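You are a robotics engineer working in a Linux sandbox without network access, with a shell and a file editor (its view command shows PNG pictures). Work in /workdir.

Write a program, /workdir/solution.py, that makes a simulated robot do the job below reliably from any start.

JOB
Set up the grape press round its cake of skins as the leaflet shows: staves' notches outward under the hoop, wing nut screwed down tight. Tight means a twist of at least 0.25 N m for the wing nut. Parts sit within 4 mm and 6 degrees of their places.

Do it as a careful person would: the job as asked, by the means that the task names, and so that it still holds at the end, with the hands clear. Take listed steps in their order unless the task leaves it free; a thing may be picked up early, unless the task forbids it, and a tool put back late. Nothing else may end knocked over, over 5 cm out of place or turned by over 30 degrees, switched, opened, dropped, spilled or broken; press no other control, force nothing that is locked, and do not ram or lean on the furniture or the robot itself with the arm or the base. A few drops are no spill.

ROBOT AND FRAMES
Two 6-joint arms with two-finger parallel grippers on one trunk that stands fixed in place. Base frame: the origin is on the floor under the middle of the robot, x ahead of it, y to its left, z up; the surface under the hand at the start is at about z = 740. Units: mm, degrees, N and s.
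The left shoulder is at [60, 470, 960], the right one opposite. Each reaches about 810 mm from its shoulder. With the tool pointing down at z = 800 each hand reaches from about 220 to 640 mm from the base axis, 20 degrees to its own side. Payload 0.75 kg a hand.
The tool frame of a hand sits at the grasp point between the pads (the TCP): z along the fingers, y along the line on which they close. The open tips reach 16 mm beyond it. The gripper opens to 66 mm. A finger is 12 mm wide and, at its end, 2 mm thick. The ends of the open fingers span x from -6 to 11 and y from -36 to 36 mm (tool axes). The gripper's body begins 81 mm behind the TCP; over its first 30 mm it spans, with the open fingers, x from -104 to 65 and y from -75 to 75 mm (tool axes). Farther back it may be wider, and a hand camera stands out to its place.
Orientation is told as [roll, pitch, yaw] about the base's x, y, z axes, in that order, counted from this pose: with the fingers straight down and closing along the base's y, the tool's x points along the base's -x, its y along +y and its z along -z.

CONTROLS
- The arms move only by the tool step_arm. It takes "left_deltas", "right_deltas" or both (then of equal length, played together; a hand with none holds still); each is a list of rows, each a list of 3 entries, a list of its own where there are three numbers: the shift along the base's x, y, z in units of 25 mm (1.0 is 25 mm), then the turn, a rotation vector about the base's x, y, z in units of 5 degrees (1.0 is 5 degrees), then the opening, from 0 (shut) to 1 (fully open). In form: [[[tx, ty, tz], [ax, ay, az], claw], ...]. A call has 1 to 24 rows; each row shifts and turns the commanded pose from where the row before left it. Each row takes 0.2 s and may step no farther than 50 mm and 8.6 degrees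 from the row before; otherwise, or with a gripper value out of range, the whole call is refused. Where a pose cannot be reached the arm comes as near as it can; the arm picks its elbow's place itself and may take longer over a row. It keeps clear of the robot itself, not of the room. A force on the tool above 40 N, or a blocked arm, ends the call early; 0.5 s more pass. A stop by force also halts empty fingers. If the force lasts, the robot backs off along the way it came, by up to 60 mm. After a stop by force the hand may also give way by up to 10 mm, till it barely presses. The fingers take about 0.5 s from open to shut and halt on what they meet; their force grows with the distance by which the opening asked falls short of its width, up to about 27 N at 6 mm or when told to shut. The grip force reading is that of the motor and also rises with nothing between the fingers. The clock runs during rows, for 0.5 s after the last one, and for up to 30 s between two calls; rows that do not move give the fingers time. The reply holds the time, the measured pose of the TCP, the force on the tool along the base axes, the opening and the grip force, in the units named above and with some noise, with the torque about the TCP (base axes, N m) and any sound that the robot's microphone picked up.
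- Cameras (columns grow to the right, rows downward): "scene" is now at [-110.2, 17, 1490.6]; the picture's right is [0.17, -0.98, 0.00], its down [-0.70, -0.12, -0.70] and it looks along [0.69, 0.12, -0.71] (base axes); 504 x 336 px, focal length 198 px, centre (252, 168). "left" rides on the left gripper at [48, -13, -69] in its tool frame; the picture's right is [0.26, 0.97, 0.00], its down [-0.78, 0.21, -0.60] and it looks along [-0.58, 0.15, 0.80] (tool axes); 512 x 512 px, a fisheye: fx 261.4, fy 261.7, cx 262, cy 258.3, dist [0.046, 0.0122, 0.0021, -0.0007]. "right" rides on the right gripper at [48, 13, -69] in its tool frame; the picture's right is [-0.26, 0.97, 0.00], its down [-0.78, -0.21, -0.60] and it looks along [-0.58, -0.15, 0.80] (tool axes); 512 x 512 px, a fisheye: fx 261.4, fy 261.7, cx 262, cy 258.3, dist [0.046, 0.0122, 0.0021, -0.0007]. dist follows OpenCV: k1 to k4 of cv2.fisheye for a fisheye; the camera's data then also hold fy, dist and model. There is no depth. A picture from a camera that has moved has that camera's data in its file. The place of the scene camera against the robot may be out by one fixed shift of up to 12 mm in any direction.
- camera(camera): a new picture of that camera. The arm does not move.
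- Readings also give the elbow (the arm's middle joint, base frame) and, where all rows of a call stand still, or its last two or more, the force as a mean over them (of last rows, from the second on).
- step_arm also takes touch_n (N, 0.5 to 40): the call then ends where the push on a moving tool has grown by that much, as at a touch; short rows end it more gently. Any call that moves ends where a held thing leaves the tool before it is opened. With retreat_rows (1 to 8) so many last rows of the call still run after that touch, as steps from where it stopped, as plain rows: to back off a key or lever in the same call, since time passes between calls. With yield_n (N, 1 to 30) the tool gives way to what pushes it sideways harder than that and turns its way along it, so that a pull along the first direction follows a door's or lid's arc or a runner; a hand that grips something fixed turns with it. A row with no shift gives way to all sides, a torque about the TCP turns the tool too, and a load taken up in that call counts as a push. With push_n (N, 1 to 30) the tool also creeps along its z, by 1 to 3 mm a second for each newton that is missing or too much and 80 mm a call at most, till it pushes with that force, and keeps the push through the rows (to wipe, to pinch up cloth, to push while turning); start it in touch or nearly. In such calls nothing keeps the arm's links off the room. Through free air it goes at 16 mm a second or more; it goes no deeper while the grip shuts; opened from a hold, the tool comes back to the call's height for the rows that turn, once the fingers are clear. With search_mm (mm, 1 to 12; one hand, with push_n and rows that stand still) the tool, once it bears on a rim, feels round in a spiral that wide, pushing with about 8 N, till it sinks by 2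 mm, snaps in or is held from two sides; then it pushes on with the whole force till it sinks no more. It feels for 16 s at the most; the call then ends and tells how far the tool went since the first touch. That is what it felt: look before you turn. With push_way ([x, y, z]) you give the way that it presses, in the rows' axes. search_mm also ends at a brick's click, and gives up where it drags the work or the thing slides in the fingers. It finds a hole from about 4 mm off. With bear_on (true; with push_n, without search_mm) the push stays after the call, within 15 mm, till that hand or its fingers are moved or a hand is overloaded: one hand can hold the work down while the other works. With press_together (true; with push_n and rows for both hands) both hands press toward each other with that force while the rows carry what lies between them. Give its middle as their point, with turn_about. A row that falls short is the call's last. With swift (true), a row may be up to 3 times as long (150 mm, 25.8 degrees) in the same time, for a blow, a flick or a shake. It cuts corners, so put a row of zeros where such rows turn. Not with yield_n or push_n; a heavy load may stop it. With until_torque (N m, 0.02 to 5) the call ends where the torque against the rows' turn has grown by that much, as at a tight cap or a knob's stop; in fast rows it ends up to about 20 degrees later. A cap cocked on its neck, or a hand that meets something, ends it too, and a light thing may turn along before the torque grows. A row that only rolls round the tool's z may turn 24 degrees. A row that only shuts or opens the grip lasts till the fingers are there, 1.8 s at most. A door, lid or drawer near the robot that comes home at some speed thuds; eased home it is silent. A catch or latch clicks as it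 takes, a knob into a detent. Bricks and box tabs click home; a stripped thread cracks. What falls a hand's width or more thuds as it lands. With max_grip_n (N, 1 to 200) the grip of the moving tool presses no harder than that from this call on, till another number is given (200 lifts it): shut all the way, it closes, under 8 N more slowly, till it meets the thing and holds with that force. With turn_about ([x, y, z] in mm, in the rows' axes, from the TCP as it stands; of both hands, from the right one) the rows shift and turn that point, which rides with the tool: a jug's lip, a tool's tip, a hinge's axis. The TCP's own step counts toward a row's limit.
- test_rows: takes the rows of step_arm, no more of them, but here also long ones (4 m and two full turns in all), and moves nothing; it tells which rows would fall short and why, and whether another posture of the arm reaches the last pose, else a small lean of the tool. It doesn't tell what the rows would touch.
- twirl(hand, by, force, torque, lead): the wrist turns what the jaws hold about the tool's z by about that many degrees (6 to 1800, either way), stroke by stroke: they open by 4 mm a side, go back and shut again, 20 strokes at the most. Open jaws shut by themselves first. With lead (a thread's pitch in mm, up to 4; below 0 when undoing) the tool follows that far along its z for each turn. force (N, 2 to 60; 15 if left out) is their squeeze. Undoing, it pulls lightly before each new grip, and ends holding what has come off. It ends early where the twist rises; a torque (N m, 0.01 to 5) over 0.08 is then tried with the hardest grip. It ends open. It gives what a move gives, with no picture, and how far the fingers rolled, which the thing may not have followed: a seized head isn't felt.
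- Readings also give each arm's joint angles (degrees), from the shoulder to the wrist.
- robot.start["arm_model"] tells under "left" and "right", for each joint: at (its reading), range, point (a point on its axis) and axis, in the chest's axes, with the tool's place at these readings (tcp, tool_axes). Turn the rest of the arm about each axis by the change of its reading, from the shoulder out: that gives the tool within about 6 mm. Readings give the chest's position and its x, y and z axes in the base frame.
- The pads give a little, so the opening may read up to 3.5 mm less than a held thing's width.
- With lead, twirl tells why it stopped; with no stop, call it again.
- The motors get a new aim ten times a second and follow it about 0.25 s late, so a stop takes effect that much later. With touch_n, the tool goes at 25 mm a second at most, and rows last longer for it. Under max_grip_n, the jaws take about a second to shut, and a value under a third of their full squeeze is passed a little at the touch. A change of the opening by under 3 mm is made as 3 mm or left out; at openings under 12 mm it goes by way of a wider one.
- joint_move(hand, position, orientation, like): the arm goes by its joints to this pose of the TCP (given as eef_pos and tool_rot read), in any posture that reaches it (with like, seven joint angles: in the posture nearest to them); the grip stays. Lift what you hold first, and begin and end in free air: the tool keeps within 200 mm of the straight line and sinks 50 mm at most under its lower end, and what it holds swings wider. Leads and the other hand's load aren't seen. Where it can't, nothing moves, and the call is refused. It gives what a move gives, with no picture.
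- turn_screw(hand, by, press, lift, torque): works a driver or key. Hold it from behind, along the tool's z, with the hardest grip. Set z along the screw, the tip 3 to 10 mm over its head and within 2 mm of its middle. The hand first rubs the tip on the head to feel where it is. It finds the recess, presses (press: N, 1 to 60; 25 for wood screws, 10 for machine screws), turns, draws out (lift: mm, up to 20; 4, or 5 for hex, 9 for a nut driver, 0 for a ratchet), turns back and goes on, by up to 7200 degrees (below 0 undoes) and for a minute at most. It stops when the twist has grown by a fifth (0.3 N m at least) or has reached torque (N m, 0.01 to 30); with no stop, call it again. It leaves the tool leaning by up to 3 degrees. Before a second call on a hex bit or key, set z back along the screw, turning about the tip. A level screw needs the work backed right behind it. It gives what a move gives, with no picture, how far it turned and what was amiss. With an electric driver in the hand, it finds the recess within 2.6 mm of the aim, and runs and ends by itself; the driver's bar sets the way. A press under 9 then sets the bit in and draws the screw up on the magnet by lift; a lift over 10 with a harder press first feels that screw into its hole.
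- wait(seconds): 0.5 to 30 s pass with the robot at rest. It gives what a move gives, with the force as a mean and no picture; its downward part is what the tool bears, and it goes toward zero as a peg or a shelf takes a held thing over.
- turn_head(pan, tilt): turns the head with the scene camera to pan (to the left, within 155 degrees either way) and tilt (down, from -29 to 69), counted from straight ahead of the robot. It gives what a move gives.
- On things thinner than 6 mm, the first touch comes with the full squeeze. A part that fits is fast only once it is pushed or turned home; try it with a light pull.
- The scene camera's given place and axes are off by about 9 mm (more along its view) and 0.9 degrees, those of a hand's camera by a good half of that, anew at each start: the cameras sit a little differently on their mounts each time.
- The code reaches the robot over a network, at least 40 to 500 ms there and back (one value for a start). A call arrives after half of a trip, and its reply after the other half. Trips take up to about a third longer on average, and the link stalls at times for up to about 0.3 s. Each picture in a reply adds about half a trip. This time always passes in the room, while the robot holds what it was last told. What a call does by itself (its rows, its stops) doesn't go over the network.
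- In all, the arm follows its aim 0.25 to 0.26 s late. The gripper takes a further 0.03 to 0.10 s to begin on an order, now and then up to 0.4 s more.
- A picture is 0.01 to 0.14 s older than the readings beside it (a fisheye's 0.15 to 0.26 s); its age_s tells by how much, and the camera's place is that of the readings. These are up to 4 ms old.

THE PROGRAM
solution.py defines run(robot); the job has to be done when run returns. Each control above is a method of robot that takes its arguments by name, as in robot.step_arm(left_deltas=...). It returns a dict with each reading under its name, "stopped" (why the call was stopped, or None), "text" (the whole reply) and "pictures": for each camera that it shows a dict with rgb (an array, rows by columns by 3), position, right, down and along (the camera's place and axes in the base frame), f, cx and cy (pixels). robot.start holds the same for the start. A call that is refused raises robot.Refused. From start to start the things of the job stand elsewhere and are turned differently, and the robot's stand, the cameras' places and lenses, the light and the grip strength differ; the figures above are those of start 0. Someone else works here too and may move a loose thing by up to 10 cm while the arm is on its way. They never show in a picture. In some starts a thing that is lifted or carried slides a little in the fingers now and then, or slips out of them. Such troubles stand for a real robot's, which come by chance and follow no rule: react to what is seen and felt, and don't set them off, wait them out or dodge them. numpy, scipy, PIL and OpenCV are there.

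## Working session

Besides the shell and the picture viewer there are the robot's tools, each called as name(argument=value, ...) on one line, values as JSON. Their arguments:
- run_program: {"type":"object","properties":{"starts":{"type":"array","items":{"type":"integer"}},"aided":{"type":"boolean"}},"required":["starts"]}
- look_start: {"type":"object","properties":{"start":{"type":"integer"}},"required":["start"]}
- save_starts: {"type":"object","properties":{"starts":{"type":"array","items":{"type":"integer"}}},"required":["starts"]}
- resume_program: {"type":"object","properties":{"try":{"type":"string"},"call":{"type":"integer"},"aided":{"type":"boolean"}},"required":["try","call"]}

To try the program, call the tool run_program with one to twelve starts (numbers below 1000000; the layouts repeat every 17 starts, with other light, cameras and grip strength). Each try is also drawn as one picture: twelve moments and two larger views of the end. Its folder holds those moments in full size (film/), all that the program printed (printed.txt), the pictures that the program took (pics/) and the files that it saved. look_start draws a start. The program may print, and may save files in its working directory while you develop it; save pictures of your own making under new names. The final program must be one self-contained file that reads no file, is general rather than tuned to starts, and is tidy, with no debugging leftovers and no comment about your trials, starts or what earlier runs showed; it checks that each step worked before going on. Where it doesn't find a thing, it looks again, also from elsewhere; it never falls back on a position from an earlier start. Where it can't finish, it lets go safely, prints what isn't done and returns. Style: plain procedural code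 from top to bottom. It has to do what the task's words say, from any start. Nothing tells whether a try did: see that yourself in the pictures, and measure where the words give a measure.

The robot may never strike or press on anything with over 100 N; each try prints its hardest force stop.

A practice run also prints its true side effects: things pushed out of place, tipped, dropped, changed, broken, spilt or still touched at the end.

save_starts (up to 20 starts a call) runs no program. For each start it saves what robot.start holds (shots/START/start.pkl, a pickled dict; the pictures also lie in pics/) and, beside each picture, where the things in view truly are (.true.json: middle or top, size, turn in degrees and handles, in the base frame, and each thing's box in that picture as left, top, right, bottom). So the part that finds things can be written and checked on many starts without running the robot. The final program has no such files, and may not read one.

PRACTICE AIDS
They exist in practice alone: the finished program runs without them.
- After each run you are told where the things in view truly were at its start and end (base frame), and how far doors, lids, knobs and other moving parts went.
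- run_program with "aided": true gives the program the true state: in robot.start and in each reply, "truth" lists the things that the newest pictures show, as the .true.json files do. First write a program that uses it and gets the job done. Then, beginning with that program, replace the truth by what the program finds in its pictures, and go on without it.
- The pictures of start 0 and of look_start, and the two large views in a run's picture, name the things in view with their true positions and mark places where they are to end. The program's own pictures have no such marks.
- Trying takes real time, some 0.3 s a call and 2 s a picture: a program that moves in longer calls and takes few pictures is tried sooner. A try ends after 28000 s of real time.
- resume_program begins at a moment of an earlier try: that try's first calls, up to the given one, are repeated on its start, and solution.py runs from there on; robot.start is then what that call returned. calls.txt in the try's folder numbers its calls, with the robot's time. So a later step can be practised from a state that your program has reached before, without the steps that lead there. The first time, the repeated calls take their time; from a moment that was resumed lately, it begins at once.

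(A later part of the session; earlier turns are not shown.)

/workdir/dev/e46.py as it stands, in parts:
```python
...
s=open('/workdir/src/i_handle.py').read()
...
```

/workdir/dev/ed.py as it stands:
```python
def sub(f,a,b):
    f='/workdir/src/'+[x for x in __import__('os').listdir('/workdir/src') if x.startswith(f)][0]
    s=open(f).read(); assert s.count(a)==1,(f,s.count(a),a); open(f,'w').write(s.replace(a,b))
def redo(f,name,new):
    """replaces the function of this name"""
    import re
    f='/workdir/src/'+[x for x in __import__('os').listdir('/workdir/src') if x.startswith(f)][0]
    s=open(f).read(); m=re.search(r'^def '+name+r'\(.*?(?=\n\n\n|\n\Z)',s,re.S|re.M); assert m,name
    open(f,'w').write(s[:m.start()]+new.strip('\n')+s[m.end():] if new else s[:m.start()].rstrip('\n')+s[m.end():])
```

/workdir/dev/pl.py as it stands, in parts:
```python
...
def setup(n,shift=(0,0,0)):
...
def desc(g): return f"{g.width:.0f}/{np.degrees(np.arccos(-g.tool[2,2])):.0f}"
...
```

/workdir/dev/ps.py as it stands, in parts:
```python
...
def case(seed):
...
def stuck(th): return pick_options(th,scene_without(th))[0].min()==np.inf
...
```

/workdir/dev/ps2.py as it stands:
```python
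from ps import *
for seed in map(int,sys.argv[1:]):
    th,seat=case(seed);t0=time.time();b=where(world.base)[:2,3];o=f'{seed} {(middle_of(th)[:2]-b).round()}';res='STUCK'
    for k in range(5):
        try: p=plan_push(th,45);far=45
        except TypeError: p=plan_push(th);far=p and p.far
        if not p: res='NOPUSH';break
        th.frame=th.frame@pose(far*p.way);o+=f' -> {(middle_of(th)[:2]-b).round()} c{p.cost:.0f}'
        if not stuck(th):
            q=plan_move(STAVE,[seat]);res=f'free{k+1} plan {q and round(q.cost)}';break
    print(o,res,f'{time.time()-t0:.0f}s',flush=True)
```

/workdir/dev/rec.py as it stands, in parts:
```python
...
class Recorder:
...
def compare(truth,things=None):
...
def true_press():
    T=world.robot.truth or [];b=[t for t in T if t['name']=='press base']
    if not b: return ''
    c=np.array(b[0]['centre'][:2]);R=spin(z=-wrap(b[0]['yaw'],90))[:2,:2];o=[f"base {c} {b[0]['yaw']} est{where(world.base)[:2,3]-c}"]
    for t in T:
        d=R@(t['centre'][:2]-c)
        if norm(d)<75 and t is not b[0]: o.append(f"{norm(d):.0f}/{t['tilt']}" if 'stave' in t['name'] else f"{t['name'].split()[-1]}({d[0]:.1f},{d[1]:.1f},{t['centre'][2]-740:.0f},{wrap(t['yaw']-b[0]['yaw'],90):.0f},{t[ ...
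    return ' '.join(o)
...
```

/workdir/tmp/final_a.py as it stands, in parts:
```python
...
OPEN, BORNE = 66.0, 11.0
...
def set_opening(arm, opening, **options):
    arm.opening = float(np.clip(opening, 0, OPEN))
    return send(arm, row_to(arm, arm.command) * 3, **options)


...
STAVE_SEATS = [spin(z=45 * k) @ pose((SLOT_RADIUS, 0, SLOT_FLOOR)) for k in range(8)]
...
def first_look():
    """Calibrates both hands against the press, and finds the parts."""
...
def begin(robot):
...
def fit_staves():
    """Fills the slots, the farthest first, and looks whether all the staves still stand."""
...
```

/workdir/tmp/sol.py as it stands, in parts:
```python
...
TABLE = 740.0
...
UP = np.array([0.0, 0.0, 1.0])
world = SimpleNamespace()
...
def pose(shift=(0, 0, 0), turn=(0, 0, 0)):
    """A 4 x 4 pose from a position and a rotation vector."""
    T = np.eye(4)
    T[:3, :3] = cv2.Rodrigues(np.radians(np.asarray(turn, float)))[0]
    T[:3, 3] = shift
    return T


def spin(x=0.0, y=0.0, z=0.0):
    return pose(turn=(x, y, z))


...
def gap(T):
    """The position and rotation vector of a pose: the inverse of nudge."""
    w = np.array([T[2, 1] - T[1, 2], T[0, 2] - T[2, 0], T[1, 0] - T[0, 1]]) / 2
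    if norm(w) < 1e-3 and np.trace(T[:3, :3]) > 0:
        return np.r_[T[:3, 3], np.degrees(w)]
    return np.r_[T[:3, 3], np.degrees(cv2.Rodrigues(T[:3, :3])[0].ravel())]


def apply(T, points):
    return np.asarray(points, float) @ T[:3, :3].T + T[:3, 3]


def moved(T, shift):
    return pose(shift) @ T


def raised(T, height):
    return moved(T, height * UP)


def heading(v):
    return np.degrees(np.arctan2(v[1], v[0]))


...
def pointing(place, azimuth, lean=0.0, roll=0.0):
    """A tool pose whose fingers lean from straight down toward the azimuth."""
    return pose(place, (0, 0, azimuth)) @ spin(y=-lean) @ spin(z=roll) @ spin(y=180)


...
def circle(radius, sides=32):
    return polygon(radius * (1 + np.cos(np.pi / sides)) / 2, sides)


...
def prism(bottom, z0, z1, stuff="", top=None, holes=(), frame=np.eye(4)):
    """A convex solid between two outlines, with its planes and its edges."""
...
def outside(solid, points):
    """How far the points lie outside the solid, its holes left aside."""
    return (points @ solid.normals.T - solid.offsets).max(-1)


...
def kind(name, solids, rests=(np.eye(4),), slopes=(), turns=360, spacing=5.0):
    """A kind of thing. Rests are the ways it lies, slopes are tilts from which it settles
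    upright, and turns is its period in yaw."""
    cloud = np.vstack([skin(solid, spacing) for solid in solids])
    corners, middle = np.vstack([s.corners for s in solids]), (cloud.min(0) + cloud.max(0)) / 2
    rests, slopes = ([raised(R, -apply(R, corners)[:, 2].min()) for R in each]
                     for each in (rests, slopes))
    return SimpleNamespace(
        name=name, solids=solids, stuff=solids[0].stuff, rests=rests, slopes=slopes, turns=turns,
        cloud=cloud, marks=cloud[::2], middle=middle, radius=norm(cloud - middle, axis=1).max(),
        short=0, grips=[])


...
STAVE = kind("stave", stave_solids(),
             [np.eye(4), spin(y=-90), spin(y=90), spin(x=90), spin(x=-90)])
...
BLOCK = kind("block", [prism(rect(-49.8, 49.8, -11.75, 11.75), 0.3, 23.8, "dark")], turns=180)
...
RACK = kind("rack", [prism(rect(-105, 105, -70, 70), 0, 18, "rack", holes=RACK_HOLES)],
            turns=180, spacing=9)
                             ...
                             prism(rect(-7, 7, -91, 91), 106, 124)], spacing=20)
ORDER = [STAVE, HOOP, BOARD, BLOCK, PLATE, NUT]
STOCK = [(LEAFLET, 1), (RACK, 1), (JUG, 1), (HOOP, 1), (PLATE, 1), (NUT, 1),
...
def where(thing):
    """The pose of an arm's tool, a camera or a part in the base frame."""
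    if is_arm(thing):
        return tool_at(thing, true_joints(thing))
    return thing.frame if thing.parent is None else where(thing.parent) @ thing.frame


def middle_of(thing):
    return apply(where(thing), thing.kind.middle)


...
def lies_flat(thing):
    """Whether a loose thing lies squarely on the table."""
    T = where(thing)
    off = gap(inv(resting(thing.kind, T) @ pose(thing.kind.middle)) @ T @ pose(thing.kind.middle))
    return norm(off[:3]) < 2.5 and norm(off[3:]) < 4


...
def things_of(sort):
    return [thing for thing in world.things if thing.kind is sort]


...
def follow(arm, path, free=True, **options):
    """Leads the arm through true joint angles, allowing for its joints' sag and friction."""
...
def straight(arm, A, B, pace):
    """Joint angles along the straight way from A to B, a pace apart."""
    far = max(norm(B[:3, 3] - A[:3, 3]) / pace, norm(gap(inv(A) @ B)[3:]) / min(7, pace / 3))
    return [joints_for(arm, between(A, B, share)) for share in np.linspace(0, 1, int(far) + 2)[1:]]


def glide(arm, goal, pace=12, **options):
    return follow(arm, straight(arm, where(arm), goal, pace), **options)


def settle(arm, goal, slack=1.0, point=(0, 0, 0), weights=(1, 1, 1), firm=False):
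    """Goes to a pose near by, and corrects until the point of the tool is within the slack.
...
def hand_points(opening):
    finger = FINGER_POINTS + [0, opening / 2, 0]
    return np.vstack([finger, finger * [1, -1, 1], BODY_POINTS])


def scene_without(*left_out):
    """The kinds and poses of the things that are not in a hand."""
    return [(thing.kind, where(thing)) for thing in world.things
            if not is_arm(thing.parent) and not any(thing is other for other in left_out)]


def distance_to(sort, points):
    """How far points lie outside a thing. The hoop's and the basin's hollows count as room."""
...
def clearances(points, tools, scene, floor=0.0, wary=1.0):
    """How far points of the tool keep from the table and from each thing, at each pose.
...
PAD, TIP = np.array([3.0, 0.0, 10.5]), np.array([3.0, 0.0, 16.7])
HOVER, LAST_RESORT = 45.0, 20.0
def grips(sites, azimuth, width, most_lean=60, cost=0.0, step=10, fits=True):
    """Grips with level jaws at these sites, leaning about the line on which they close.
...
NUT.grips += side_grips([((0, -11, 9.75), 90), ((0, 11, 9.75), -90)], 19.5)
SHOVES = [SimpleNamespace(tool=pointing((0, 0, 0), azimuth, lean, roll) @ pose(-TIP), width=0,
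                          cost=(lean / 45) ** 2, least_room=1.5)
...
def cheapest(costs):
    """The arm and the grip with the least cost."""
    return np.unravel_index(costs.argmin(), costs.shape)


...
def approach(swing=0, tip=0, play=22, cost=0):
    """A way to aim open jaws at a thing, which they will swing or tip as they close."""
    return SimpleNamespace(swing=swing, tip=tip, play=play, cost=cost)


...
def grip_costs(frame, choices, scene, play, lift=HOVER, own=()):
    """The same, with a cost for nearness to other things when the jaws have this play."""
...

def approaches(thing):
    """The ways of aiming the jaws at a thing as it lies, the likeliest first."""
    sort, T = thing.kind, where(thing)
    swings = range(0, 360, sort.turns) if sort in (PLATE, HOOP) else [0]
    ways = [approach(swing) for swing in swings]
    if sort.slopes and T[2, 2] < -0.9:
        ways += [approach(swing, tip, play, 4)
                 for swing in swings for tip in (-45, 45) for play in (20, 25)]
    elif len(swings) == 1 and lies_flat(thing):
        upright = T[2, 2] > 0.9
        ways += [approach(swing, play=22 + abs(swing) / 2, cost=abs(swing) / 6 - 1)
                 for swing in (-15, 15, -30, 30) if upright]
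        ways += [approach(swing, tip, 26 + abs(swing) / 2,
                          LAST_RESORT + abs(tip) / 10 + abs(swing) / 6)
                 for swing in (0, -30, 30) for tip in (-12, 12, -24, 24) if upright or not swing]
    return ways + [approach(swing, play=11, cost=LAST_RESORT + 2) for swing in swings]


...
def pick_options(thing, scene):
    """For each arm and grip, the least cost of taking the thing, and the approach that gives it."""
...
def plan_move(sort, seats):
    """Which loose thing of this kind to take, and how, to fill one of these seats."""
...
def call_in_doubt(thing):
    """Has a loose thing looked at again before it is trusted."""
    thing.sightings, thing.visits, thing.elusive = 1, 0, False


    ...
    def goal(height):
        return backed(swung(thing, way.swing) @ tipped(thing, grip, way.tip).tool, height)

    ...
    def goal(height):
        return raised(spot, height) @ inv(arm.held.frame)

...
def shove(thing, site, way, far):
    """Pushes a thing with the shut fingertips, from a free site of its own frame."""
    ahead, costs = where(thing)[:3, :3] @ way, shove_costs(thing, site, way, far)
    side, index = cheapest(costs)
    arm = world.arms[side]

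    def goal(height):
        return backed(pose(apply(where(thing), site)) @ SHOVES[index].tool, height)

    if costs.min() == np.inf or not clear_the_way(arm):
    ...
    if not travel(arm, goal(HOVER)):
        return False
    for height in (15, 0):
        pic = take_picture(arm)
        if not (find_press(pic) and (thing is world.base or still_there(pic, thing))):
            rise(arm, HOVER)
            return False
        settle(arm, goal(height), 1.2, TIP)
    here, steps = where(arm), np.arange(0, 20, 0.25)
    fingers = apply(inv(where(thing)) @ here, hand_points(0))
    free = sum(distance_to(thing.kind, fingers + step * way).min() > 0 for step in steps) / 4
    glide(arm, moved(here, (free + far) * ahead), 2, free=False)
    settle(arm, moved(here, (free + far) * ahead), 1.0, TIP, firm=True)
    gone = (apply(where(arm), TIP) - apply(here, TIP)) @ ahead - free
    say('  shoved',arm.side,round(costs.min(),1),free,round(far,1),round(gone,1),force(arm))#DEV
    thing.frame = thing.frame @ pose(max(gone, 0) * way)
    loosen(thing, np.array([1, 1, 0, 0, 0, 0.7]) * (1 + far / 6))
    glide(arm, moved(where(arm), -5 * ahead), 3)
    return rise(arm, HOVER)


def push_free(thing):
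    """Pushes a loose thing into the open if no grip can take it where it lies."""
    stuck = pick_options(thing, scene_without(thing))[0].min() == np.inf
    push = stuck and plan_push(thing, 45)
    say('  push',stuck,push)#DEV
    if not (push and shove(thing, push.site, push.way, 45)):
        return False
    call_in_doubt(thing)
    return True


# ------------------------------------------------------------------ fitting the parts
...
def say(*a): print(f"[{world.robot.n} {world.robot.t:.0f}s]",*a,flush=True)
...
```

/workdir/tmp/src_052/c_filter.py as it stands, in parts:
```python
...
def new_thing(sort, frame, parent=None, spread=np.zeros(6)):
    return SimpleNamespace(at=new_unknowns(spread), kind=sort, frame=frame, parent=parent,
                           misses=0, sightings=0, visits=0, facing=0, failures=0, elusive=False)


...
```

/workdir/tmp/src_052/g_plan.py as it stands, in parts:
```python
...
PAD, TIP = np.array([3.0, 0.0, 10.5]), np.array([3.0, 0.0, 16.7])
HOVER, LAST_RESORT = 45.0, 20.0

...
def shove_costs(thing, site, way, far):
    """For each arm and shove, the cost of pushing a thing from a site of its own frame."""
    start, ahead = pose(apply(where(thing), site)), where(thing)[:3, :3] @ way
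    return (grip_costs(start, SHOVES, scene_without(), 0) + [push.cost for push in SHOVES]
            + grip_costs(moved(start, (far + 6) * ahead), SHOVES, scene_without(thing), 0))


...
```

```bash
cd /workdir; cp -r src tmp/src_before_e51; cat > dev/e51.py <<'EOF'
from ed import *
sub('g','''def approaches(thing):''','''def in_rack(thing):
    foot = apply(where(thing), (0, 0, 9))
    return any(outside(RACK.solids[0], apply(inv(where(rack)), foot)) < -8
               for rack in things_of(RACK))


def approaches(thing):''')
sub('g','''    elif len(swings) == 1 and lies_flat(thing):
''','''    elif in_rack(thing):
        ways += [approach(swing, play=27, cost=LAST_RESORT + 4) for swing in (-10, 10)]
    elif len(swings) == 1 and lies_flat(thing):
''')
EOF
cd dev; python3 e51.py; cat > t7.py <<'EOF'
from pl import *
for n in (7,9):
    setup(n)
    for th in things_of(STAVE):
        if in_rack(th):
            th.frame[2,3]=TABLE
            c,w=pick_options(th,scene_without(th));s,g=cheapest(c)
            print(n,middle_of(th),gap(where(th))[3:],np.isfinite(c).sum(1),c.min(1),desc(STAVE.grips[g]),vars(w[s,g]))
    print([np.round(middle_of(r)) for r in things_of(RACK)])
EOF
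python3 t7.py; (python3 pl.py 7 & python3 pl.py 9; wait)
```

```text
[array([437., 187., 749.])]
[array([475., 291., 749.])]Traceback (most recent call last):
  File "/workdir/dev/pl.py", line 33, in <module>
    o=[f"{k}:"+fill(STAVE,[STAVE_SEATS[k]]) for k in (0,1,7,2,6,3,5,4)]
               ~~~~^^^^^^^^^^^^^^^^^^^^^^^^
  File "/workdir/dev/pl.py", line 26, in fill
    c=seat_costs(sort,seats,[p.grip])[:,p.side,0];p.thing.frame,p.thing.parent=seats[c.argmin()],world.base
                                        ^^^^^^
AttributeError: 'types.SimpleNamespace' object has no attribute 'side'
Traceback (most recent call last):
  File "/workdir/dev/pl.py", line 33, in <module>
    o=[f"{k}:"+fill(STAVE,[STAVE_SEATS[k]]) for k in (0,1,7,2,6,3,5,4)]
               ~~~~^^^^^^^^^^^^^^^^^^^^^^^^
  File "/workdir/dev/pl.py", line 26, in fill
    c=seat_costs(sort,seats,[p.grip])[:,p.side,0];p.thing.frame,p.thing.parent=seats[c.argmin()],world.base
                                        ^^^^^^
AttributeError: 'types.SimpleNamespace' object has no attribute 'side'
```

```bash
cd /workdir/dev; python3 - <<'EOF'
from ed import *
redo('g','in_rack','''
def in_rack(thing):
    """Whether a thing stands in the rack, which would turn along with it."""
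    T = where(thing)
    return T[2, 2] > 0.9 and any(
        (np.abs(apply(inv(where(rack)), T[:3, 3])) < (95, 60, 12)).all() for rack in things_of(RACK))
''')
EOF
sed -i 's/\[:,p.side,0\]/[:,world.arms.index(p.arm),0]/' pl.py; python3 t7.py; (python3 pl.py 7 & python3 pl.py 9; wait)
```

```text
7 [395. 110. 791.] [  0.   0. -90.] [230  28] [0.7 3.3] 7/0 {'swing': 0, 'tip': 0, 'play': 22, 'cost': 0}
[array([437., 187., 749.])]
9 [445. 314. 791.] [  0.   0. -90.] [222   0] [0.7 inf] 7/0 {'swing': 0, 'tip': 0, 'play': 22, 'cost': 0}
[array([475., 291., 749.])]
9 [535.  10.] 0:NOSEAT 1:l7/40=3 7:r7/40=3 2:l7/40=3 6:l7/20>r7/45=3 3:r7/40=3 5:l7/40=3 4:l38/40=8 | r5/40=3 | r14/10>l14/30=6 r14/30>r14/40=7 | r24/50=13 r24/30t15:0:29.5=9 | r34/45=3 l32/35=3 100s
7 [499. -86.] 0:l7/0>r7/45=3 1:l7/45=3 7:l7/0>r7/30=2 2:r7/50=4 6:l7/15>r7/35=2 3:l38/40=5 5:l7/45=5 4:l7/40=6 | r5/20=2 | r14/20=7 r14/20=6 | r24/30=3 r24/10=4 | r34/30=2 l32/50=5 119s
```

```bash
cd /workdir/dev; cat > e52.py <<'EOF'
from ed import *
sub('b','''ORDER = [STAVE''','''FOOTPRINT = kind("footprint of the press", [prism(circle(100), -40, 40)], spacing=20)
ORDER = [STAVE''')
redo('g','plan_push','''
def free_run(thing, way):
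    """How far a thing can slide along the table without meeting anything or getting farther under
    the basin."""
    stations = np.arange(0, 136, 15)
    path = np.array([moved(where(thing), far * way) for far in stations])
    scene = scene_without(thing) + [(FOOTPRINT, where(world.base))]
    rooms = clearances(thing.kind.marks, path, scene)[:-1]
    free = (rooms > np.minimum(rooms[:, :1], 2) - 1.5).all(0)
    free &= (middle_of(thing)[0] + stations * way[0] > world.table_edge + 60) | (way[0] > 0)
    return stations[np.cumprod(free).argmin() - 1]


def push_outlook(thing, site, way, run):
    """The least cost of taking a thing after pushes in one line, and how far it has to go."""
    scene, best = scene_without(thing), (np.inf, 0)
    for far in (far for far in (30, 45, 75, 105, 135) if far <= run and far / 10 < best[0] - 3):
        pushed = SimpleNamespace(kind=thing.kind, frame=where(thing) @ pose(far * way), parent=None)
        if shove_costs(thing, site + max(far - PUSH, 0) * way, way, min(far, PUSH)).min() == np.inf:
            break
        best = min(best, (pick_options(pushed, scene)[0].min() + far / 10, far))
    return best


def plan_push(thing):
    """From which site, which way and how far to push a thing that no grip can take.

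    If no line leads to a place where it can be taken, it is pushed toward the robot.
    """
    T, middle, best = where(thing), middle_of(thing), SimpleNamespace(cost=np.inf)
    body = apply(T, thing.kind.cloud) - middle
    lengthwise = heading(np.linalg.svd(body[:, :2], full_matrices=False)[2][0])
    for azimuth in lengthwise + np.arange(0, 360, 22.5):
        ahead, across = spin(z=azimuth)[:3, :2].T
        behind = (body[np.abs(body @ across) < 8] @ ahead).min() - 7
        site = apply(inv(T), middle + behind * ahead + (body[:, 2].min() + 5) * UP)
        way, run = ahead @ T[:3, :3], free_run(thing, ahead)
        cost = shove_costs(thing, site, way, min(run, PUSH)).min() if run >= 30 else np.inf
        if cost < best.cost:
            later, far = min(push_outlook(thing, site, way, run), (60 + 10 * ahead[0], run))
            if cost + later < best.cost:
                best = SimpleNamespace(cost=cost + later, site=site, way=way, far=min(far, PUSH))
    return best if best.cost < np.inf else None
''')
sub('g','HOVER, LAST_RESORT = 45.0, 20.0','HOVER, PUSH, LAST_RESORT = 45.0, 45.0, 20.0')
sub('i','plan_push(thing, 45)','plan_push(thing)')
sub('i','push.way, 45))','push.way, push.far))')
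EOF
python3 e52.py; grep -n "def shove_costs" -A6 ../src/g_plan.py; N="0 26 30 36 45 63 77 78 80 85 88 100 106 111 113 115"; S=($N); (timeout 570 python3 ps2.py ${S[@]:0:8} > ../tmp/q1.txt 2>&1 & timeout 570 python3 ps2.py ${S[@]:8} > ../tmp/q2.txt 2>&1; wait); cat ../tmp/q1.txt ../tmp/q2.txt
```

```text
320:def shove_costs(thing, site, way, far):
321-    """For each arm and shove, the cost of pushing a thing from a site of its own frame."""
322-    start, ahead = pose(apply(where(thing), site)), where(thing)[:3, :3] @ way
323-    return (grip_costs(start, SHOVES, scene_without(), 0) + [push.cost for push in SHOVES]
324-            + grip_costs(moved(start, (far + 6) * ahead), SHOVES, scene_without(thing), 0))
325-
326-
0 [41. 87.] NOPUSH 11s
26 [  51. -126.] -> [  73. -106.] c72 -> [116. -91.] c77 -> [138. -70.] c77 NOPUSH 14s
30 [ -66. -148.] -> [ -81. -123.] c11 free1 plan 14 23s
36 [-23.  92.] NOPUSH 14s
45 [ 11. 100.] NOPUSH 6s
63 [ -5. 112.] -> [ 40. 108.] c75 -> [ 84. 103.] c76 -> [124.  82.] c74 -> [153.  47.] c72 NOPUSH 45s
77 [ 19. -97.] -> [ 64. -96.] c78 NOPUSH 7s
78 [-96.  15.] -> [-88. -29.] c70 NOPUSH 26s
80 [  28. -126.] -> [ -17. -126.] c54 -> [  28. -126.] c74 -> [ -17. -126.] c54 -> [  28. -126.] c74 -> [ -17. -126.] c54 STUCK 34s
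85 [-102.   62.] -> [-100.   92.] c21 free1 plan 28 44s
88 [-71. -67.] -> [-30. -49.] c74 NOPUSH 57s
100 [-34.  96.] -> [-78.  90.] c44 free1 plan 49 27s
106 [-11. 111.] -> [ 34. 118.] c43 free1 plan 50 25s
111 [-49. 130.] -> [-93. 121.] c19 free1 plan 20 15s
113 [  -1. -125.] -> [  42. -113.] c74 -> [  87. -117.] c18 free2 plan 19 43s
115 [-89.  53.] -> [-79.  81.] c14 free1 plan 14 29s
```

```bash
cd /workdir/dev; cat > t8.py <<'EOF'
from ps import *
import sol
SH=[SimpleNamespace(tool=pointing((0, 0, 0), azimuth, lean, roll) @ pose(-TIP), width=0,cost=(lean / 45) ** 2, least_room=1.5)
          for azimuth in range(-80, 81, 20) for lean in range(0, 71, 10) for roll in range(-90, 91, 30)]
for seed in map(int,sys.argv[1:]):
    th,seat=case(seed);t0=time.time();b=where(world.base)[:2,3];T=where(th)
    top=np.sign(T[2,0])*6.1;o=[]
    for z in (12,40,68):
        for y in (-11,11):
            c=grip_costs(pose(apply(T,(top,y,z))),SH,scene_without(th),0)+[s.cost for s in SH];o.append(c.min())
    print(seed,(middle_of(th)[:2]-b).round(),np.round(o,0),f'{time.time()-t0:.0f}s',flush=True)
EOF
S=($(cat ../tmp/stuck.txt)); (timeout 560 python3 t8.py ${S[@]:0:23} > ../tmp/q1.txt 2>&1 & timeout 560 python3 t8.py ${S[@]:23} > ../tmp/q2.txt 2>&1; wait); cat ../tmp/q1.txt ../tmp/q2.txt
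```

```text
0 [41. 87.] [inf inf inf inf  2.  5.] 3s
1 [125. -35.] [ 5.  3.  5.  3. inf  3.] 1s
5 [117.   6.] [inf inf inf inf inf inf] 0s
6 [99. 15.] [inf inf inf inf inf inf] 1s
7 [151. 105.] [inf inf inf inf inf inf] 0s
9 [108. -70.] [ 4.  5. inf inf inf inf] 0s
14 [100.  82.] [inf inf  4.  6.  3. inf] 0s
19 [107.  15.] [ 3. inf  7. inf inf inf] 3s
26 [  51. -126.] [4. 3. 3. 2. 2. 3.] 1s
30 [ -66. -148.] [1. 1. 1. 1. 1. 1.] 3s
33 [97. 16.] [ 2.  3. inf inf inf inf] 2s
36 [-23.  92.] [inf inf inf inf  5.  2.] 5s
45 [ 11. 100.] [ 2.  4.  2. inf  2. inf] 4s
46 [145.  -0.] [inf inf inf inf inf inf] 1s
47 [ 96. -13.] [ 4.  5. inf inf inf inf] 2s
52 [150. -10.] [inf inf  4. inf  4.  7.] 0s
54 [106.  86.] [ 3. inf  2.  4.  3.  3.] 1s
61 [103.  65.] [ 3.  6.  3.  4.  2. inf] 1s
62 [ 94. 107.] [inf  6.  3.  3.  3.  3.] 2s
63 [ -5. 112.] [1. 3. 1. 4. 1. 2.] 3s
65 [136.  49.] [inf inf inf inf inf inf] 0s
69 [109.  78.] [inf inf  4.  4.  2.  2.] 1s
74 [164.  52.] [inf inf inf inf inf inf] 0s
76 [184.  69.] [3. 2. 3. 2. 4. 3.] 1s
77 [ 19. -97.] [ 3.  2.  4.  2. inf inf] 1s
78 [-96.  15.] [ 1.  2.  2. inf  2. inf] 4s
80 [  28. -126.] [1. 1. 1. 1. 1. 1.] 3s
82 [ 135. -107.] [4. 4. 4. 3. 3. 2.] 1s
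85 [-102.   62.] [2. 1. 2. 1. 2. 1.] 4s
87 [ 162. -189.] [1. 1. 1. 1. 1. 1.] 2s
88 [-71. -67.] [inf inf  8. inf  2.  3.] 4s
89 [103.  88.] [ 4. inf  3.  5.  4.  5.] 1s
91 [114.  56.] [ 4. inf  5. inf inf inf] 1s
92 [ 69. -66.] [ 4.  5.  4. inf inf inf] 2s
95 [122.  22.] [ 3.  3. inf inf inf inf] 1s
97 [ 168. -126.] [2. 3. 3. 3. 2. 3.] 1s
100 [-34.  96.] [ 1.  1.  2.  2. inf inf] 4s
102 [149.  25.] [5. 4. 4. 3. 5. 3.] 1s
104 [ 89. -33.] [inf inf inf inf inf inf] 3s
106 [-11. 111.] [ 1.  1.  2.  1. inf  2.] 3s
109 [130.  95.] [ 5. inf inf inf inf inf] 0s
111 [-49. 130.] [1. 1. 1. 1. 1. 1.] 4s
113 [  -1. -125.] [1. 1. 1. 1. 1. 2.] 3s
115 [-89.  53.] [ 4. inf  2. inf  1.  3.] 3s
118 [166. -85.] [ 5. inf inf inf  4.  3.] 0s
```

```bash
cd /workdir/dev; cat > e53.py <<'EOF'
from ed import *
sub('b','''FOOTPRINT = kind("footprint of the press", [prism(circle(100), -40, 40)], spacing=20)
''','')
sub('b','short=0, grips=[])','short=0, grips=[], backs=[])')
sub('g','''SHOVES = [Simple''','''# Places where a fingertip can bear on a flat thing, to drag it along.
STAVE.backs = [(x, y, z) for x in (-6.1, 6.1) for y in (-10, 10) for z in (12, 40, 68)]
BLOCK.backs = [(x, 0, 23.8) for x in (-38, 0, 38)]
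SHOVES = [Simple''')
redo('g','shove_costs','''
def shove_costs(thing, site, way, far):
    """For each arm and shove, the cost of pushing a thing from a site of its own frame."""
    start, ahead = pose(apply(where(thing), site)), where(thing)[:3, :3] @ way
    scene = scene_without(thing) if tuple(site) in thing.kind.backs else scene_without()
    costs = grip_costs(start, SHOVES, scene, 0) + [push.cost for push in SHOVES]
    if costs.min() == np.inf:
        return costs
    return costs + grip_costs(moved(start, (far + 6) * ahead), SHOVES, scene_without(thing), 0)
''')
redo('g','free_run','''
def free_run(thing, ahead):
    """How far a thing can slide along the table without meeting anything."""
    stations = np.arange(0, 136, 15)
    path = np.array([moved(where(thing), far * ahead) for far in stations])
    rooms = clearances(thing.kind.marks, path, scene_without(thing))[:-1]
    free = (rooms > np.minimum(rooms[:, :1], 2) - 1.5).all(0)
    free &= (middle_of(thing)[0] + stations * ahead[0] > world.table_edge + 60) | (ahead[0] > 0)
    return stations[np.cumprod(free).argmin() - 1]
''')
redo('g','push_outlook','''
def push_outlook(thing, ahead):
    """The least cost of taking a thing after pushes along a line, and how far it has to go.

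    Where no grip comes of it, a way counts for what it gains toward the robot and off the basin.
    """
    scene, run, outlooks = scene_without(thing), free_run(thing, ahead), [(np.inf, 0)]
    for far in (30, 45, 75, 105, 135):
        if far <= run and far / 10 + 3 < min(outlooks)[0]:
            pushed = SimpleNamespace(kind=thing.kind, frame=moved(where(thing), far * ahead),
                                     parent=None)
            aside = norm((middle_of(pushed) - middle_of(world.base))[:2])
            outlooks += [(pick_options(pushed, scene)[0].min() + far / 10, far),
                         (80 + far * ahead[0] / 5 + max(135 - aside, 0) / 3, far)]
    return min(outlooks)


def push_sites(thing, ahead):
    """Where a fingertip could move a thing this way: behind it, or bearing on its back."""
    T, middle = where(thing), middle_of(thing)
    body = apply(T, thing.kind.cloud) - middle
    behind = (body[np.abs(body @ np.cross(ahead, UP)) < 8] @ ahead).min() - 7
    backs = [site for site in thing.kind.backs
             if lies_flat(thing) and (apply(T, site) - middle)[2] > body[:, 2].max() - 3]
    return backs + [apply(inv(T), middle + behind * ahead + (body[:, 2].min() + 5) * UP)]
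''')
redo('g','plan_push','''
def plan_push(thing):
    """From which site, which way and how far to move a thing that is hard to take."""
    T, best = where(thing), SimpleNamespace(cost=np.inf)
    body = apply(T, thing.kind.cloud) - middle_of(thing)
    lengthwise = heading(np.linalg.svd(body[:, :2], full_matrices=False)[2][0])
    lines = [spin(z=lengthwise + turn)[:3, 0] for turn in np.arange(0, 360, 22.5)]
    outlooks = [(*push_outlook(thing, ahead), ahead) for ahead in lines]
    for later, far, ahead in sorted(outlooks, key=lambda outlook: outlook[0]):
        way, far = ahead @ T[:3, :3], min(far, PUSH)
        for site in push_sites(thing, ahead) if later + 3 < best.cost else ():
            cost = later + shove_costs(thing, site, way, far).min()
            if cost < best.cost:
                best = SimpleNamespace(cost=cost, site=site, way=way, far=far)
    return best
''')
sub('i','''    here, steps = where(arm), np.arange(0, 20, 0.25)
    fingers = apply(inv(where(thing)) @ here, hand_points(0))
    free = sum(distance_to(thing.kind, fingers + step * way).min() > 0 for step in steps) / 4
    glide(arm, moved(here, (free + far) * ahead), 2, free=False)
    settle(arm, moved(here, (free + far) * ahead), 1.0, TIP, firm=True)
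''','''    if tuple(site) in thing.kind.backs:
        here, free = raised(goal(0), -7), 0
        glide(arm, here, 2, free=False)
        follow(arm, straight(arm, here, moved(here, far * ahead), 2), free=False)
    else:
        here, steps = where(arm), np.arange(0, 20, 0.25)
        fingers = apply(inv(where(thing)) @ here, hand_points(0))
        free = sum(distance_to(thing.kind, fingers + step * way).min() > 0 for step in steps) / 4
        glide(arm, moved(here, (free + far) * ahead), 2, free=False)
        settle(arm, moved(here, (free + far) * ahead), 1.0, TIP, firm=True)
''')
sub('i','''    """Pushes a thing with the shut fingertips, from a free site of its own frame."""''','''    """Moves a thing with the shut fingertips, from a free site beside it or one on its back."""''')
redo('i','push_free','''
def push_free(thing):
    """Moves a loose thing into the open if it can hardly be taken where it lies."""
    cost = pick_options(thing, scene_without(thing))[0].min()
    push = cost > LAST_RESORT and plan_push(thing)
    say('  push',cost,push)#DEV
    if not (push and push.cost < cost and shove(thing, push.site, push.way, push.far)):
        return False
    call_in_doubt(thing)
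    return True
''')
EOF
python3 e53.py; cat > ps2.py <<'EOF'
from ps import *
for seed in map(int,sys.argv[1:]):
    th,seat=case(seed);t0=time.time();b=where(world.base)[:2,3];o=f'{seed} {(middle_of(th)[:2]-b).round()}';res='STUCK'
    for k in range(6):
        p=plan_push(th)
        if p.cost==np.inf: res='NOPUSH';break
        th.frame=th.frame@pose(p.far*p.way);o+=f' {"d" if type(p.site) is tuple else "s"}{(middle_of(th)[:2]-b).round()}c{p.cost:.0f}'
        if not stuck(th):
            q=plan_move(STAVE,[seat]);res=f'free{k+1} plan {q and round(q.cost)}'
            if q: break
    print(o,res,f'{time.time()-t0:.0f}s',flush=True)
EOF
S=($(cat ../tmp/stuck.txt)); (timeout 1500 python3 ps2.py ${S[@]:0:23} > ../tmp/q1.txt 2>&1 & timeout 1500 python3 ps2.py ${S[@]:23} > ../tmp/q2.txt 2>&1; wait); cat ../tmp/q1.txt ../tmp/q2.txt
```

```text
Still running in the background as job /tmp/bash_jobs.1000/a4e31b4eee79 (pid 16848).
```

```bash
cd /workdir; cat dev/rec.py dev/full.py; cat tmp/q1.txt tmp/q2.txt; cat runs/052_start125/printed.txt; tail -30 runs/052_start125/calls.txt
```

```text
import pickle,time,io,sys
np.set_printoptions(precision=1,suppress=True,linewidth=170)
KINDS={k.name:k for k in (BASE,STAVE,HOOP,BOARD,BLOCK,PLATE,NUT,RACK,LEAFLET,JUG)}
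NAMES={'press base':BASE,'oak stave':STAVE,'iron hoop':HOOP,'half board':BOARD,'dark block':BLOCK,'pressure plate':PLATE,'wing nut':NUT,'stave holder':RACK}
def dump_world():
    f=io.BytesIO();p=pickle.Pickler(f);ids={id(k):n for n,k in KINDS.items()};p.persistent_id=lambda o:ids.get(id(o))
    p.dump({k:v for k,v in vars(world).items() if k not in('robot','reply','clues')});return f.getvalue()
def load_world(b):
    _load(b);vars(world).setdefault('at_work',True);world.setbacks=[];[vars(a).setdefault('borne',False) for a in world.arms];vars(world).setdefault('clues',{});vars(world).setdefault('lost_at',CELLS.mean(0));vars(world).setdefault('site',world.base.frame)
    for t in world.things+[a.camera for a in world.arms]: vars(t).setdefault("failures",0);vars(t).setdefault("elusive",False)
def _load(b):
    u=pickle.Unpickler(io.BytesIO(b));u.persistent_load=KINDS.get;vars(world).update(u.load())
class Recorder:
    def __init__(s,robot): s.r=robot;s.start=s.last=robot.start;s.Refused=robot.Refused;s.f=open('log.pkl','wb');s.n=s.t=0;s.truth=robot.start.get('truth');s.put('start',{},robot.start)
    def put(s,*e): pickle.dump(e,s.f);s.f.flush()
    def __getattr__(s,name):
        def call(**k):
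            if s.n and hasattr(world,'arms'): s.put('world',{'n':s.n},dump_world() if s.prev=='camera' or name=='camera' else None)
            r=getattr(s.r,name)(**k);s.n+=1;s.prev=name;s.last=r if 'time' in r else s.last;s.t=s.last.get('time',0);s.truth=r.get('truth',s.truth)
            q=dict(r)
            if name!='camera': q['pictures']={}
            s.put(name,k,q);return r
        return call
def save(tag): open(f'ck_{tag}.pkl','wb').write(pickle.dumps((world.robot.n,dump_world())));say('checkpoint',tag)
def resume(robot,path):
    n,b=pickle.load(open('/workdir/runs/'+path,'rb'));load_world(b);world.robot=Recorder(robot);world.robot.n=n;world.robot.prev=None
    for a in world.arms:
        if path<'036': a.lag=a.lag-load_on(a,a.read)*SAG;a.friction=FRICTION;a.lag_cov=np.array([np.diag([.2,(f/8)**2]) for f in FRICTION])
def say(*a): print(f"[{world.robot.n} {world.robot.t:.0f}s]",*a,flush=True)
def force(arm): return np.array(world.robot.last[arm.side+'_contact_force'])
def truth_of(thing):
    c=[t for t in world.robot.truth or [] if NAMES.get(t['name']) is thing.kind];b=[t for t in world.robot.truth or [] if t['name']=='press base']
    if not c or not b: return None
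    t=min(c,key=lambda t:norm(middle_of(thing)-t['centre']));return 'true-base',np.array(t['centre'])-b[0]['centre'][:2]-0 if 0 else np.array(t['centre'])-[*b[0]['centre'][:2],TABLE],t['yaw'],t['tilt'],'est',middle_of(thing)-where(world.base)[:3,3]
def compare(truth,things=None):
    out=[];free=list(things or world.things)
    for t in truth:
        k=NAMES.get(t['name']);c=[a for a in free if a.kind is k]
        a=min(c,key=lambda a:norm(middle_of(a)-t['centre']),default=None)
        if a is None or norm(middle_of(a)-t['centre'])>40: out.append(f"MISS {t['name']} {t['centre']}");continue
        free.remove(a);d=middle_of(a)-t['centre'];y=wrap(heading(where(a)[:3,0])-t['yaw'],k.turns) if k is not PLATE else 0
        out.append(f"{k.name[:2]}({d[0]:.0f},{d[1]:.0f},{y:.0f})"+("L" if where(a)[2,2]<.9 else "")+("?" if a.sightings<2 else "")+(f"f{a.facing:.0f}" if k is STAVE else ''))
    return ' '.join(out+[f"{'EXTRA ' if a.kind in NAMES.values() and a.kind is not RACK else ''}{a.kind.name[:4]}{where(a)[:2,3].round()}#{a.sightings}" for a in free])
def true_press():
    T=world.robot.truth or [];b=[t for t in T if t['name']=='press base']
    if not b: return ''
    c=np.array(b[0]['centre'][:2]);R=spin(z=-wrap(b[0]['yaw'],90))[:2,:2];o=[f"base {c} {b[0]['yaw']} est{where(world.base)[:2,3]-c}"]
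    for t in T:
        d=R@(t['centre'][:2]-c)
        if norm(d)<75 and t is not b[0]: o.append(f"{norm(d):.0f}/{t['tilt']}" if 'stave' in t['name'] else f"{t['name'].split()[-1]}({d[0]:.1f},{d[1]:.1f},{t['centre'][2]-740:.0f},{wrap(t['yaw']-b[0]['yaw'],90):.0f},{t['tilt']})")
    return ' '.join(o)
def true_leans():
    T=world.robot.truth or [];b=[t for t in T if t['name']=='press base']
    if not b: return ''
    c=np.array(b[0]['centre'][:2]);R=spin(z=-wrap(b[0]['yaw'],90))[:2,:2]
    S=sorted([(wrap(heading(R@(t['centre'][:2]-c))-10),norm(t['centre'][:2]-c),t['tilt']) for t in T if 'stave' in t['name'] and 'oak' in t['name']])
    return ' '.join(f"{61-r:.1f}/{t}" for a,r,t in S)
import traceback
_run,_fill,_pick,_set_down=run,fill,pick,set_down
def pick(plan):
    ok=_pick(plan);say('  pick',ok,plan.arm.width,gap(plan.arm.held.frame@plan.grip.tool) if plan.arm.held else '');return ok
def set_down(arm,spot):
    ok=_set_down(arm,spot);say('  set down',ok,spot[:2,3]);return ok
def fill(sort,seats):
    save(sort.name.split()[-1]+str(sum(t.parent is world.base for t in things_of(sort))))
    ok=_fill(sort,seats)
    if not ok: say('FAILED',sort.name)
    return ok
def run(robot):
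    robot=Recorder(robot);robot.prev=None;t0=time.time();so=sys.stdout;sys.stdout=open('out.txt','w')
    try: _run(robot)
    except Exception: traceback.print_exc(file=sys.stdout)
    say(true_press());say('real',round(time.time()-t0),'cpu',round(time.process_time()));sys.stdout=so
    print(''.join(open('out.txt').readlines()[-3:])[-500:])
0 [41. 87.] d[ 46. 132.]c14 free1 plan 10 28s
1 [125. -35.] d[154. -69.]c20 d[ 183. -103.]c13 free2 plan 14 61s
5 [117.   6.] NOPUSH 20s
6 [99. 15.] NOPUSH 34s
7 [151. 105.] NOPUSH 10s
9 [108. -70.] d[ 63. -75.]c34 d[ 24. -97.]c23 free2 plan 30 52s
14 [100.  82.] d[109. 126.]c17 d[103. 156.]c10 free2 plan 13 47s
19 [107.  15.] d[139.  46.]c22 free1 plan 50 61s
26 [  51. -126.] d[  23. -136.]c12 free1 plan 15 21s
30 [ -66. -148.] d[-102. -122.]c9 free1 plan 12 23s
33 [97. 16.] d[106.  45.]c19 free1 plan 30 54s
36 [-23.  92.] d[-52. 103.]c14 free1 plan 15 34s
45 [ 11. 100.] d[-34.  97.]c14 d[-62. 107.]c9 free2 plan 12 64s
46 [145.  -0.] NOPUSH 30s
47 [ 96. -13.] d[105. -57.]c47 free1 plan 50 39s
76 [184.  69.] d[150.  98.]c22 free1 plan 47 26s
77 [ 19. -97.] d[  -8. -110.]c20 free1 plan 28 28s
78 [-96.  15.] d[-141.    7.]c13 free1 plan 27 48s
80 [  28. -126.] d[ -14. -109.]c26 d[ -59. -108.]c20 d[ -89. -108.]c15 free3 plan 28 102s
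82 [ 135. -107.] d[ 91. -99.]c76 d[ 46. -91.]c74 d[   2. -100.]c20 d[ -42. -110.]c15 d[ -86. -119.]c10 free5 plan 13 135s
85 [-102.   62.] d[-132.   96.]c14 free1 plan 12 45s
87 [ 162. -189.] d[ 136. -204.]c14 free1 plan 23 15s
88 [-71. -67.] d[-99. -57.]c9 free1 plan 7 25s
89 [103.  88.] d[ 91. 131.]c25 d[ 64. 167.]c18 free2 plan 26 53s
91 [114.  56.] d[104. 100.]c27 d[ 94. 144.]c19 free2 plan 27 52s
92 [ 69. -66.] d[106. -92.]c25 free1 plan 51 37s
Not done: the staves, the hoop, the boards, the blocks, the plate, starting the nut, tightening the nut, keeping the blocks even
596 1606.0 s step_arm
597 1607.2 s step_arm
598 1608.3 s step_arm
599 1609.5 s step_arm
600 1610.8 s step_arm
601 1612.9 s step_arm
602 1616.6 s step_arm
603 1618.3 s step_arm
604 1618.6 s camera
605 1628.6 s step_arm
606 1631.5 s step_arm
607 1631.7 s camera
608 1633.7 s step_arm
609 1634.0 s camera
610 1635.7 s step_arm
611 1636.9 s step_arm
612 1642.4 s step_arm
613 1644.3 s step_arm
614 1645.7 s step_arm
615 1646.8 s step_arm
616 1648.0 s step_arm
617 1649.1 s step_arm
618 1650.2 s step_arm
619 1651.5 s step_arm
620 1653.7 s step_arm
621 1656.1 s step_arm
622 1657.8 s step_arm
623 1658.1 s camera
624 1666.5 s step_arm
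625 1668.7 s step_arm
```

```bash
cd /workdir; grep -n "def new_thing" -A16 src/c_filter.py; grep -n "^def put" -A12 src/c_filter.py; cat > dev/r125.py <<'EOF'
def true_loose(): return [(t['centre'],t['yaw'],t['tilt']) for t in world.robot.truth or [] if t['name'] in('oak stave','stave holder') and t['centre'][2]<800]
_shove=shove
def shove(thing,site,way,far):
    say('shove',middle_of(thing),site,where(thing)[:3,:3]@way,far,true_loose());ok=_shove(thing,site,way,far);say('  after',ok,middle_of(thing),true_loose());return ok
def run(robot):
    t0=time.time();so=sys.stdout;sys.stdout=open('out.txt','w')
    try:
        a=robot.camera(camera='left');b=robot.camera(camera='right');w=robot.wait(seconds=.5)
        R=Recorder(robot);R.prev=None;R.start={**w,'pictures':{'left':a['pictures']['left'],'right':b['pictures']['right']}}
        begin(R)
        for arm in world.arms: arm.adrift=True;set_opening(arm,OPEN)
        for k in (0,1,2,3,5,6,7):
            t=new_thing(STAVE,STAVE_SEATS[k],world.base,[.6,.6,.2,.4,.4,.8]);t.seat=STAVE_SEATS[k];t.sightings=5;t.facing=100;world.things.append(t)
        say('first',first_look());world.site=where(world.base);world.at_work=True;say(compare(R.truth or []))
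        say('staves',fit_staves())
    except Exception: traceback.print_exc(file=sys.stdout)
    say(true_press());say('real',round(time.time()-t0));sys.stdout=so
    print(''.join(open('out.txt').readlines()[-3:])[-400:])
EOF
python3 dev/build.py dev/rec.py dev/full.py dev/r125.py; python3 -c "import ast;ast.parse(open('solution.py').read())"
```

```text
69:def new_thing(sort, frame, parent=None, spread=np.zeros(6)):
70-    return SimpleNamespace(at=new_unknowns(spread), kind=sort, frame=frame, parent=parent,
71-                           misses=0, sightings=0, visits=0, facing=0, failures=0, elusive=False)
72-
73-
74-def is_arm(thing):
75-    return hasattr(thing, "shoulder")
76-
77-
78-def true_joints(arm):
79-    return arm.read + arm.offsets + arm.play
80-
81-
82-def where(thing):
83-    """The pose of an arm's tool, a camera or a part in the base frame."""
84-    if is_arm(thing):
85-        return tool_at(thing, true_joints(thing))
131:def put(thing, T, parent, spread):
132-    """Forgets where the thing was: it is now at about T and goes with the parent."""
133-    thing.parent, thing.misses, thing.elusive = parent, 0, False
134-    thing.frame = T if parent is None else inv(where(parent)) @ T
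135-    world.cov[thing.at] = world.cov[:, thing.at] = 0
136-    loosen(thing, spread)
137-
138-
139-def turn_axes(thing, turn):
140-    """Gives a thing other axes, in which it looks the same."""
141-    A = adjoint(inv(turn))
142-    thing.frame = thing.frame @ turn
143-    world.cov[thing.at] = A @ world.cov[thing.at]
```

resume_program(try="052_start125", call=625, aided=true)

```text
start 125: the program ran to its end; ended at 2877 s after 332 calls; force stops 0; side effects: none; picture: runs/053_start125/film.png
truly, at the start (base frame, mm): press base middle [474.0, -84.0, 840.0], turned -92.0 degrees; oak stave middle [543.0, 133.0, 791.0], turned -8.0 degrees; oak stave middle [585.0, 94.0, 791.0], turned 31.0 degrees; oak stave middle [648.0, 112.0, 791.0], turned 65.0 degrees; oak stave middle [535.0, 263.0, 791.0], turned -160.0 degrees; oak stave middle [364.0, 361.0, 791.0], turned -176.0 degrees; oak stave middle [335.0, -104.0, 791.0], turned 146.0 degrees; oak stave middle [644.0, -39.0, 791.0], turned 52.0 degrees; oak stave middle [582.0, 339.0, 791.0], turned -10.0 degrees; iron hoop middle [380.0, -343.0, 749.0], turned -87.0 degrees; half board middle [594.0, -246.0, 760.0], turned -74.0 degrees; dark block middle [635.0, -395.0, 752.0], turned -62.0 degrees; half board middle [527.0, -359.0, 760.0], turned 70.0 degrees; dark block middle [721.0, -521.0, 752.0], turned 103.0 degrees; pressure plate middle [397.0, -578.0, 750.0], turned 134.0 degrees; wing nut middle [623.0, -111.0, 757.0], turned -115.0 degrees
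truly, at the end (base frame, mm): press base middle [474.0, -84.0, 840.0], turned -92.0 degrees; oak stave middle [433.0, -39.0, 817.0], turned 133.0 degrees; oak stave middle [471.0, -145.0, 817.0], turned -92.0 degrees; oak stave middle [429.0, -125.0, 817.0], turned -137.0 degrees; oak stave middle [462.0, 19.0, 746.0], turned 161.0 degrees; oak stave middle [519.0, -43.0, 817.0], turned 43.0 degrees; oak stave middle [515.0, -129.0, 817.0], turned -47.0 degrees; oak stave middle [535.0, -87.0, 817.0], turned -2.0 degrees; oak stave middle [477.0, -23.0, 817.0], turned 88.0 degrees; iron hoop middle [380.0, -343.0, 749.0], turned -87.0 degrees; half board middle [594.0, -246.0, 760.0], turned -74.0 degrees; dark block middle [635.0, -395.0, 752.0], turned -62.0 degrees; half board middle [527.0, -359.0, 760.0], turned 70.0 degrees; dark block middle [721.0, -521.0, 752.0], turned 103.0 degrees; pressure plate middle [397.0, -578.0, 750.0], turned 134.0 degrees; stave holder middle [433.0, 188.0, 749.0], turned -90.0 degrees
[329 2876s] staves False
[329 2876s] base [474. -84.] -92.0 est[-0.4  3.4] 61/0 61/0 61/0 61/0 61/0 61/0 61/0
[329 2876s] real 1285
```

```bash
cd /workdir; cp tmp/final_a.py solution.py; cut -c1-260 runs/053_start125/out.txt; tail -8 tmp/q1.txt; tail -11 tmp/q2.txt
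```

```text
[96 1999s] first True
[96 1999s] pr(0,4,0) st(-1,3,0)f100 st(1,3,0)f100 st(1,3,0)f100 MISS oak stave [466.0, 19.0, 746.0] st(-0,5,0)f100 st(1,4,0)f100 st(0,5,0)f100 st(-1,4,0)f100 ho(3,2,0) ha(2,4,0) bl(4,4,0) ha(3,2,0) bl(6,2,0) pr(5,1,0) wi(1,4,-0) rack[430. 192.]#7 leaf[ 699. -1
[96 1999s] checkpoint stave7
[133 2131s] stave right 7 lean 15.0 way 0 0 22 cost 3.5  [ 614.  -462.7  846.4]
[137 2140s]   pick False 29.0 
[152 2190s] stave NO PLAN [array([465. ,  23. , 745.5])]
[155 2198s] stave NO PLAN [array([464.6,  23.2, 745.6])]
[155 2198s]   push inf namespace(cost=np.float64(17.963451402650826), site=(-6.1, 10, 12), way=array([ 0. , -0.4, -0.9]), far=30)
[155 2198s] shove [464.6  23.2 745.6] (-6.1, 10, 12) [-1. -0.  0.] 30 [([466.0, 19.0, 746.0], 159.0, 90)]
[165 2244s]   shoved left 1.7 0 30 30.2 [ 3.6 -4.8 -2.9]
[167 2248s]   after True [435.   22.9 746.2] [([464.0, 19.0, 746.0], 160.0, 90)]
[173 2263s] stave NO PLAN [array([462.7,  19.4, 741.6])]
[173 2263s]   push inf namespace(cost=inf)
[244 2562s] stave NO PLAN [array([462.1,  21.8, 745.2])]
[244 2562s]   push inf namespace(cost=np.float64(17.54109652454287), site=(-6.1, 10, 12), way=array([ 0. , -0.4, -0.9]), far=30)
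[244 2562s] shove [462.1  21.8 745.2] (-6.1, 10, 12) [-1. -0.  0.] 30 [([464.0, 19.0, 746.0], 160.0, 90)]
[256 2612s]   shoved left 1.8 0 30 31.5 [ 3.8 -4.8 -2.3]
[258 2615s]   after True [431.2  20.4 744.7] [([463.0, 19.0, 746.0], 160.0, 90)]
[267 2639s] stave NO PLAN [array([459.4,  21.9, 749.9])]
[267 2639s]   push inf namespace(cost=np.float64(20.912344739898778), site=array([-13. ,  26.9,  -3.6]), way=array([ 0. , -0.4,  0.9]), far=45)
[267 2639s] shove [459.4  21.9 749.9] [-13.   26.9  -3.6] [-1.  -0.1 -0. ] 45 [([463.0, 19.0, 746.0], 160.0, 90)]
[272 2659s]   after False [459.4  23.5 748.2] [([463.0, 19.0, 746.0], 160.0, 90)]
[307 2802s] stave NO PLAN [array([461.9,  22.2, 745.7])]
[307 2802s]   push inf namespace(cost=np.float64(17.476552177971868), site=(-6.1, 10, 12), way=array([-0. , -0.4, -0.9]), far=30)
[307 2802s] shove [461.9  22.2 745.7] (-6.1, 10, 12) [-1.  -0.1  0. ] 30 [([463.0, 19.0, 746.0], 160.0, 90)]
[324 2868s]   shoved left 1.7 0 30 29.8 [ 2.8 -3.8 -2. ]
[326 2872s]   after True [434.   18.9 745.4] [([462.0, 19.0, 746.0], 161.0, 90)]
[329 2876s] stave NO PLAN [array([461.2,  22.2, 745.4])]
[329 2876s] FAILED stave
[329 2876s] staves False
[329 2876s] base [474. -84.] -92.0 est[-0.4  3.4] 61/0 61/0 61/0 61/0 61/0 61/0 61/0
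[329 2876s] real 1285
52 [150. -10.] d[172. -50.]c20 d[186. -76.]c13 free2 plan 8 43s
54 [106.  86.] d[ 82. 124.]c21 free1 plan 45 35s
61 [103.  65.] d[104. 110.]c17 free1 plan 48 34s
62 [ 94. 107.] d[110. 149.]c43 d[126. 191.]c36 free2 plan 42 49s
63 [ -5. 112.] d[-48.  99.]c11 free1 plan 13 36s
65 [136.  49.] NOPUSH 22s
69 [109.  78.] d[84. 94.]c12 free1 plan 8 23s
74 [164.  52.] NOPUSH 10s
95 [122.  22.] d[118.  66.]c25 free1 plan 31 33s
97 [ 168. -126.] d[ 176. -170.]c42 d[ 182. -200.]c36 free2 plan 42 25s
100 [-34.  96.] d[ -8. 112.]c18 free1 plan 28 42s
102 [149.  25.] d[168.  65.]c20 d[169.  95.]c13 free2 plan 9 47s
104 [ 89. -33.] NOPUSH 81s
106 [-11. 111.] d[ 16. 147.]c19 free1 plan 28 30s
109 [130.  95.] d[103. 132.]c53 d[ 93. 175.]c29 d[ 83. 219.]c20 free3 plan 45 40s
111 [-49. 130.] d[-93. 121.]c15 free1 plan 20 21s
113 [  -1. -125.] d[  11. -168.]c13 free1 plan 17 25s
115 [-89.  53.] d[-102.   80.]c10 free1 plan 13 27s
118 [166. -85.] d[175. -40.]c29 d[184.   4.]c22 d[190.  33.]c15 free3 plan 23 49s
```

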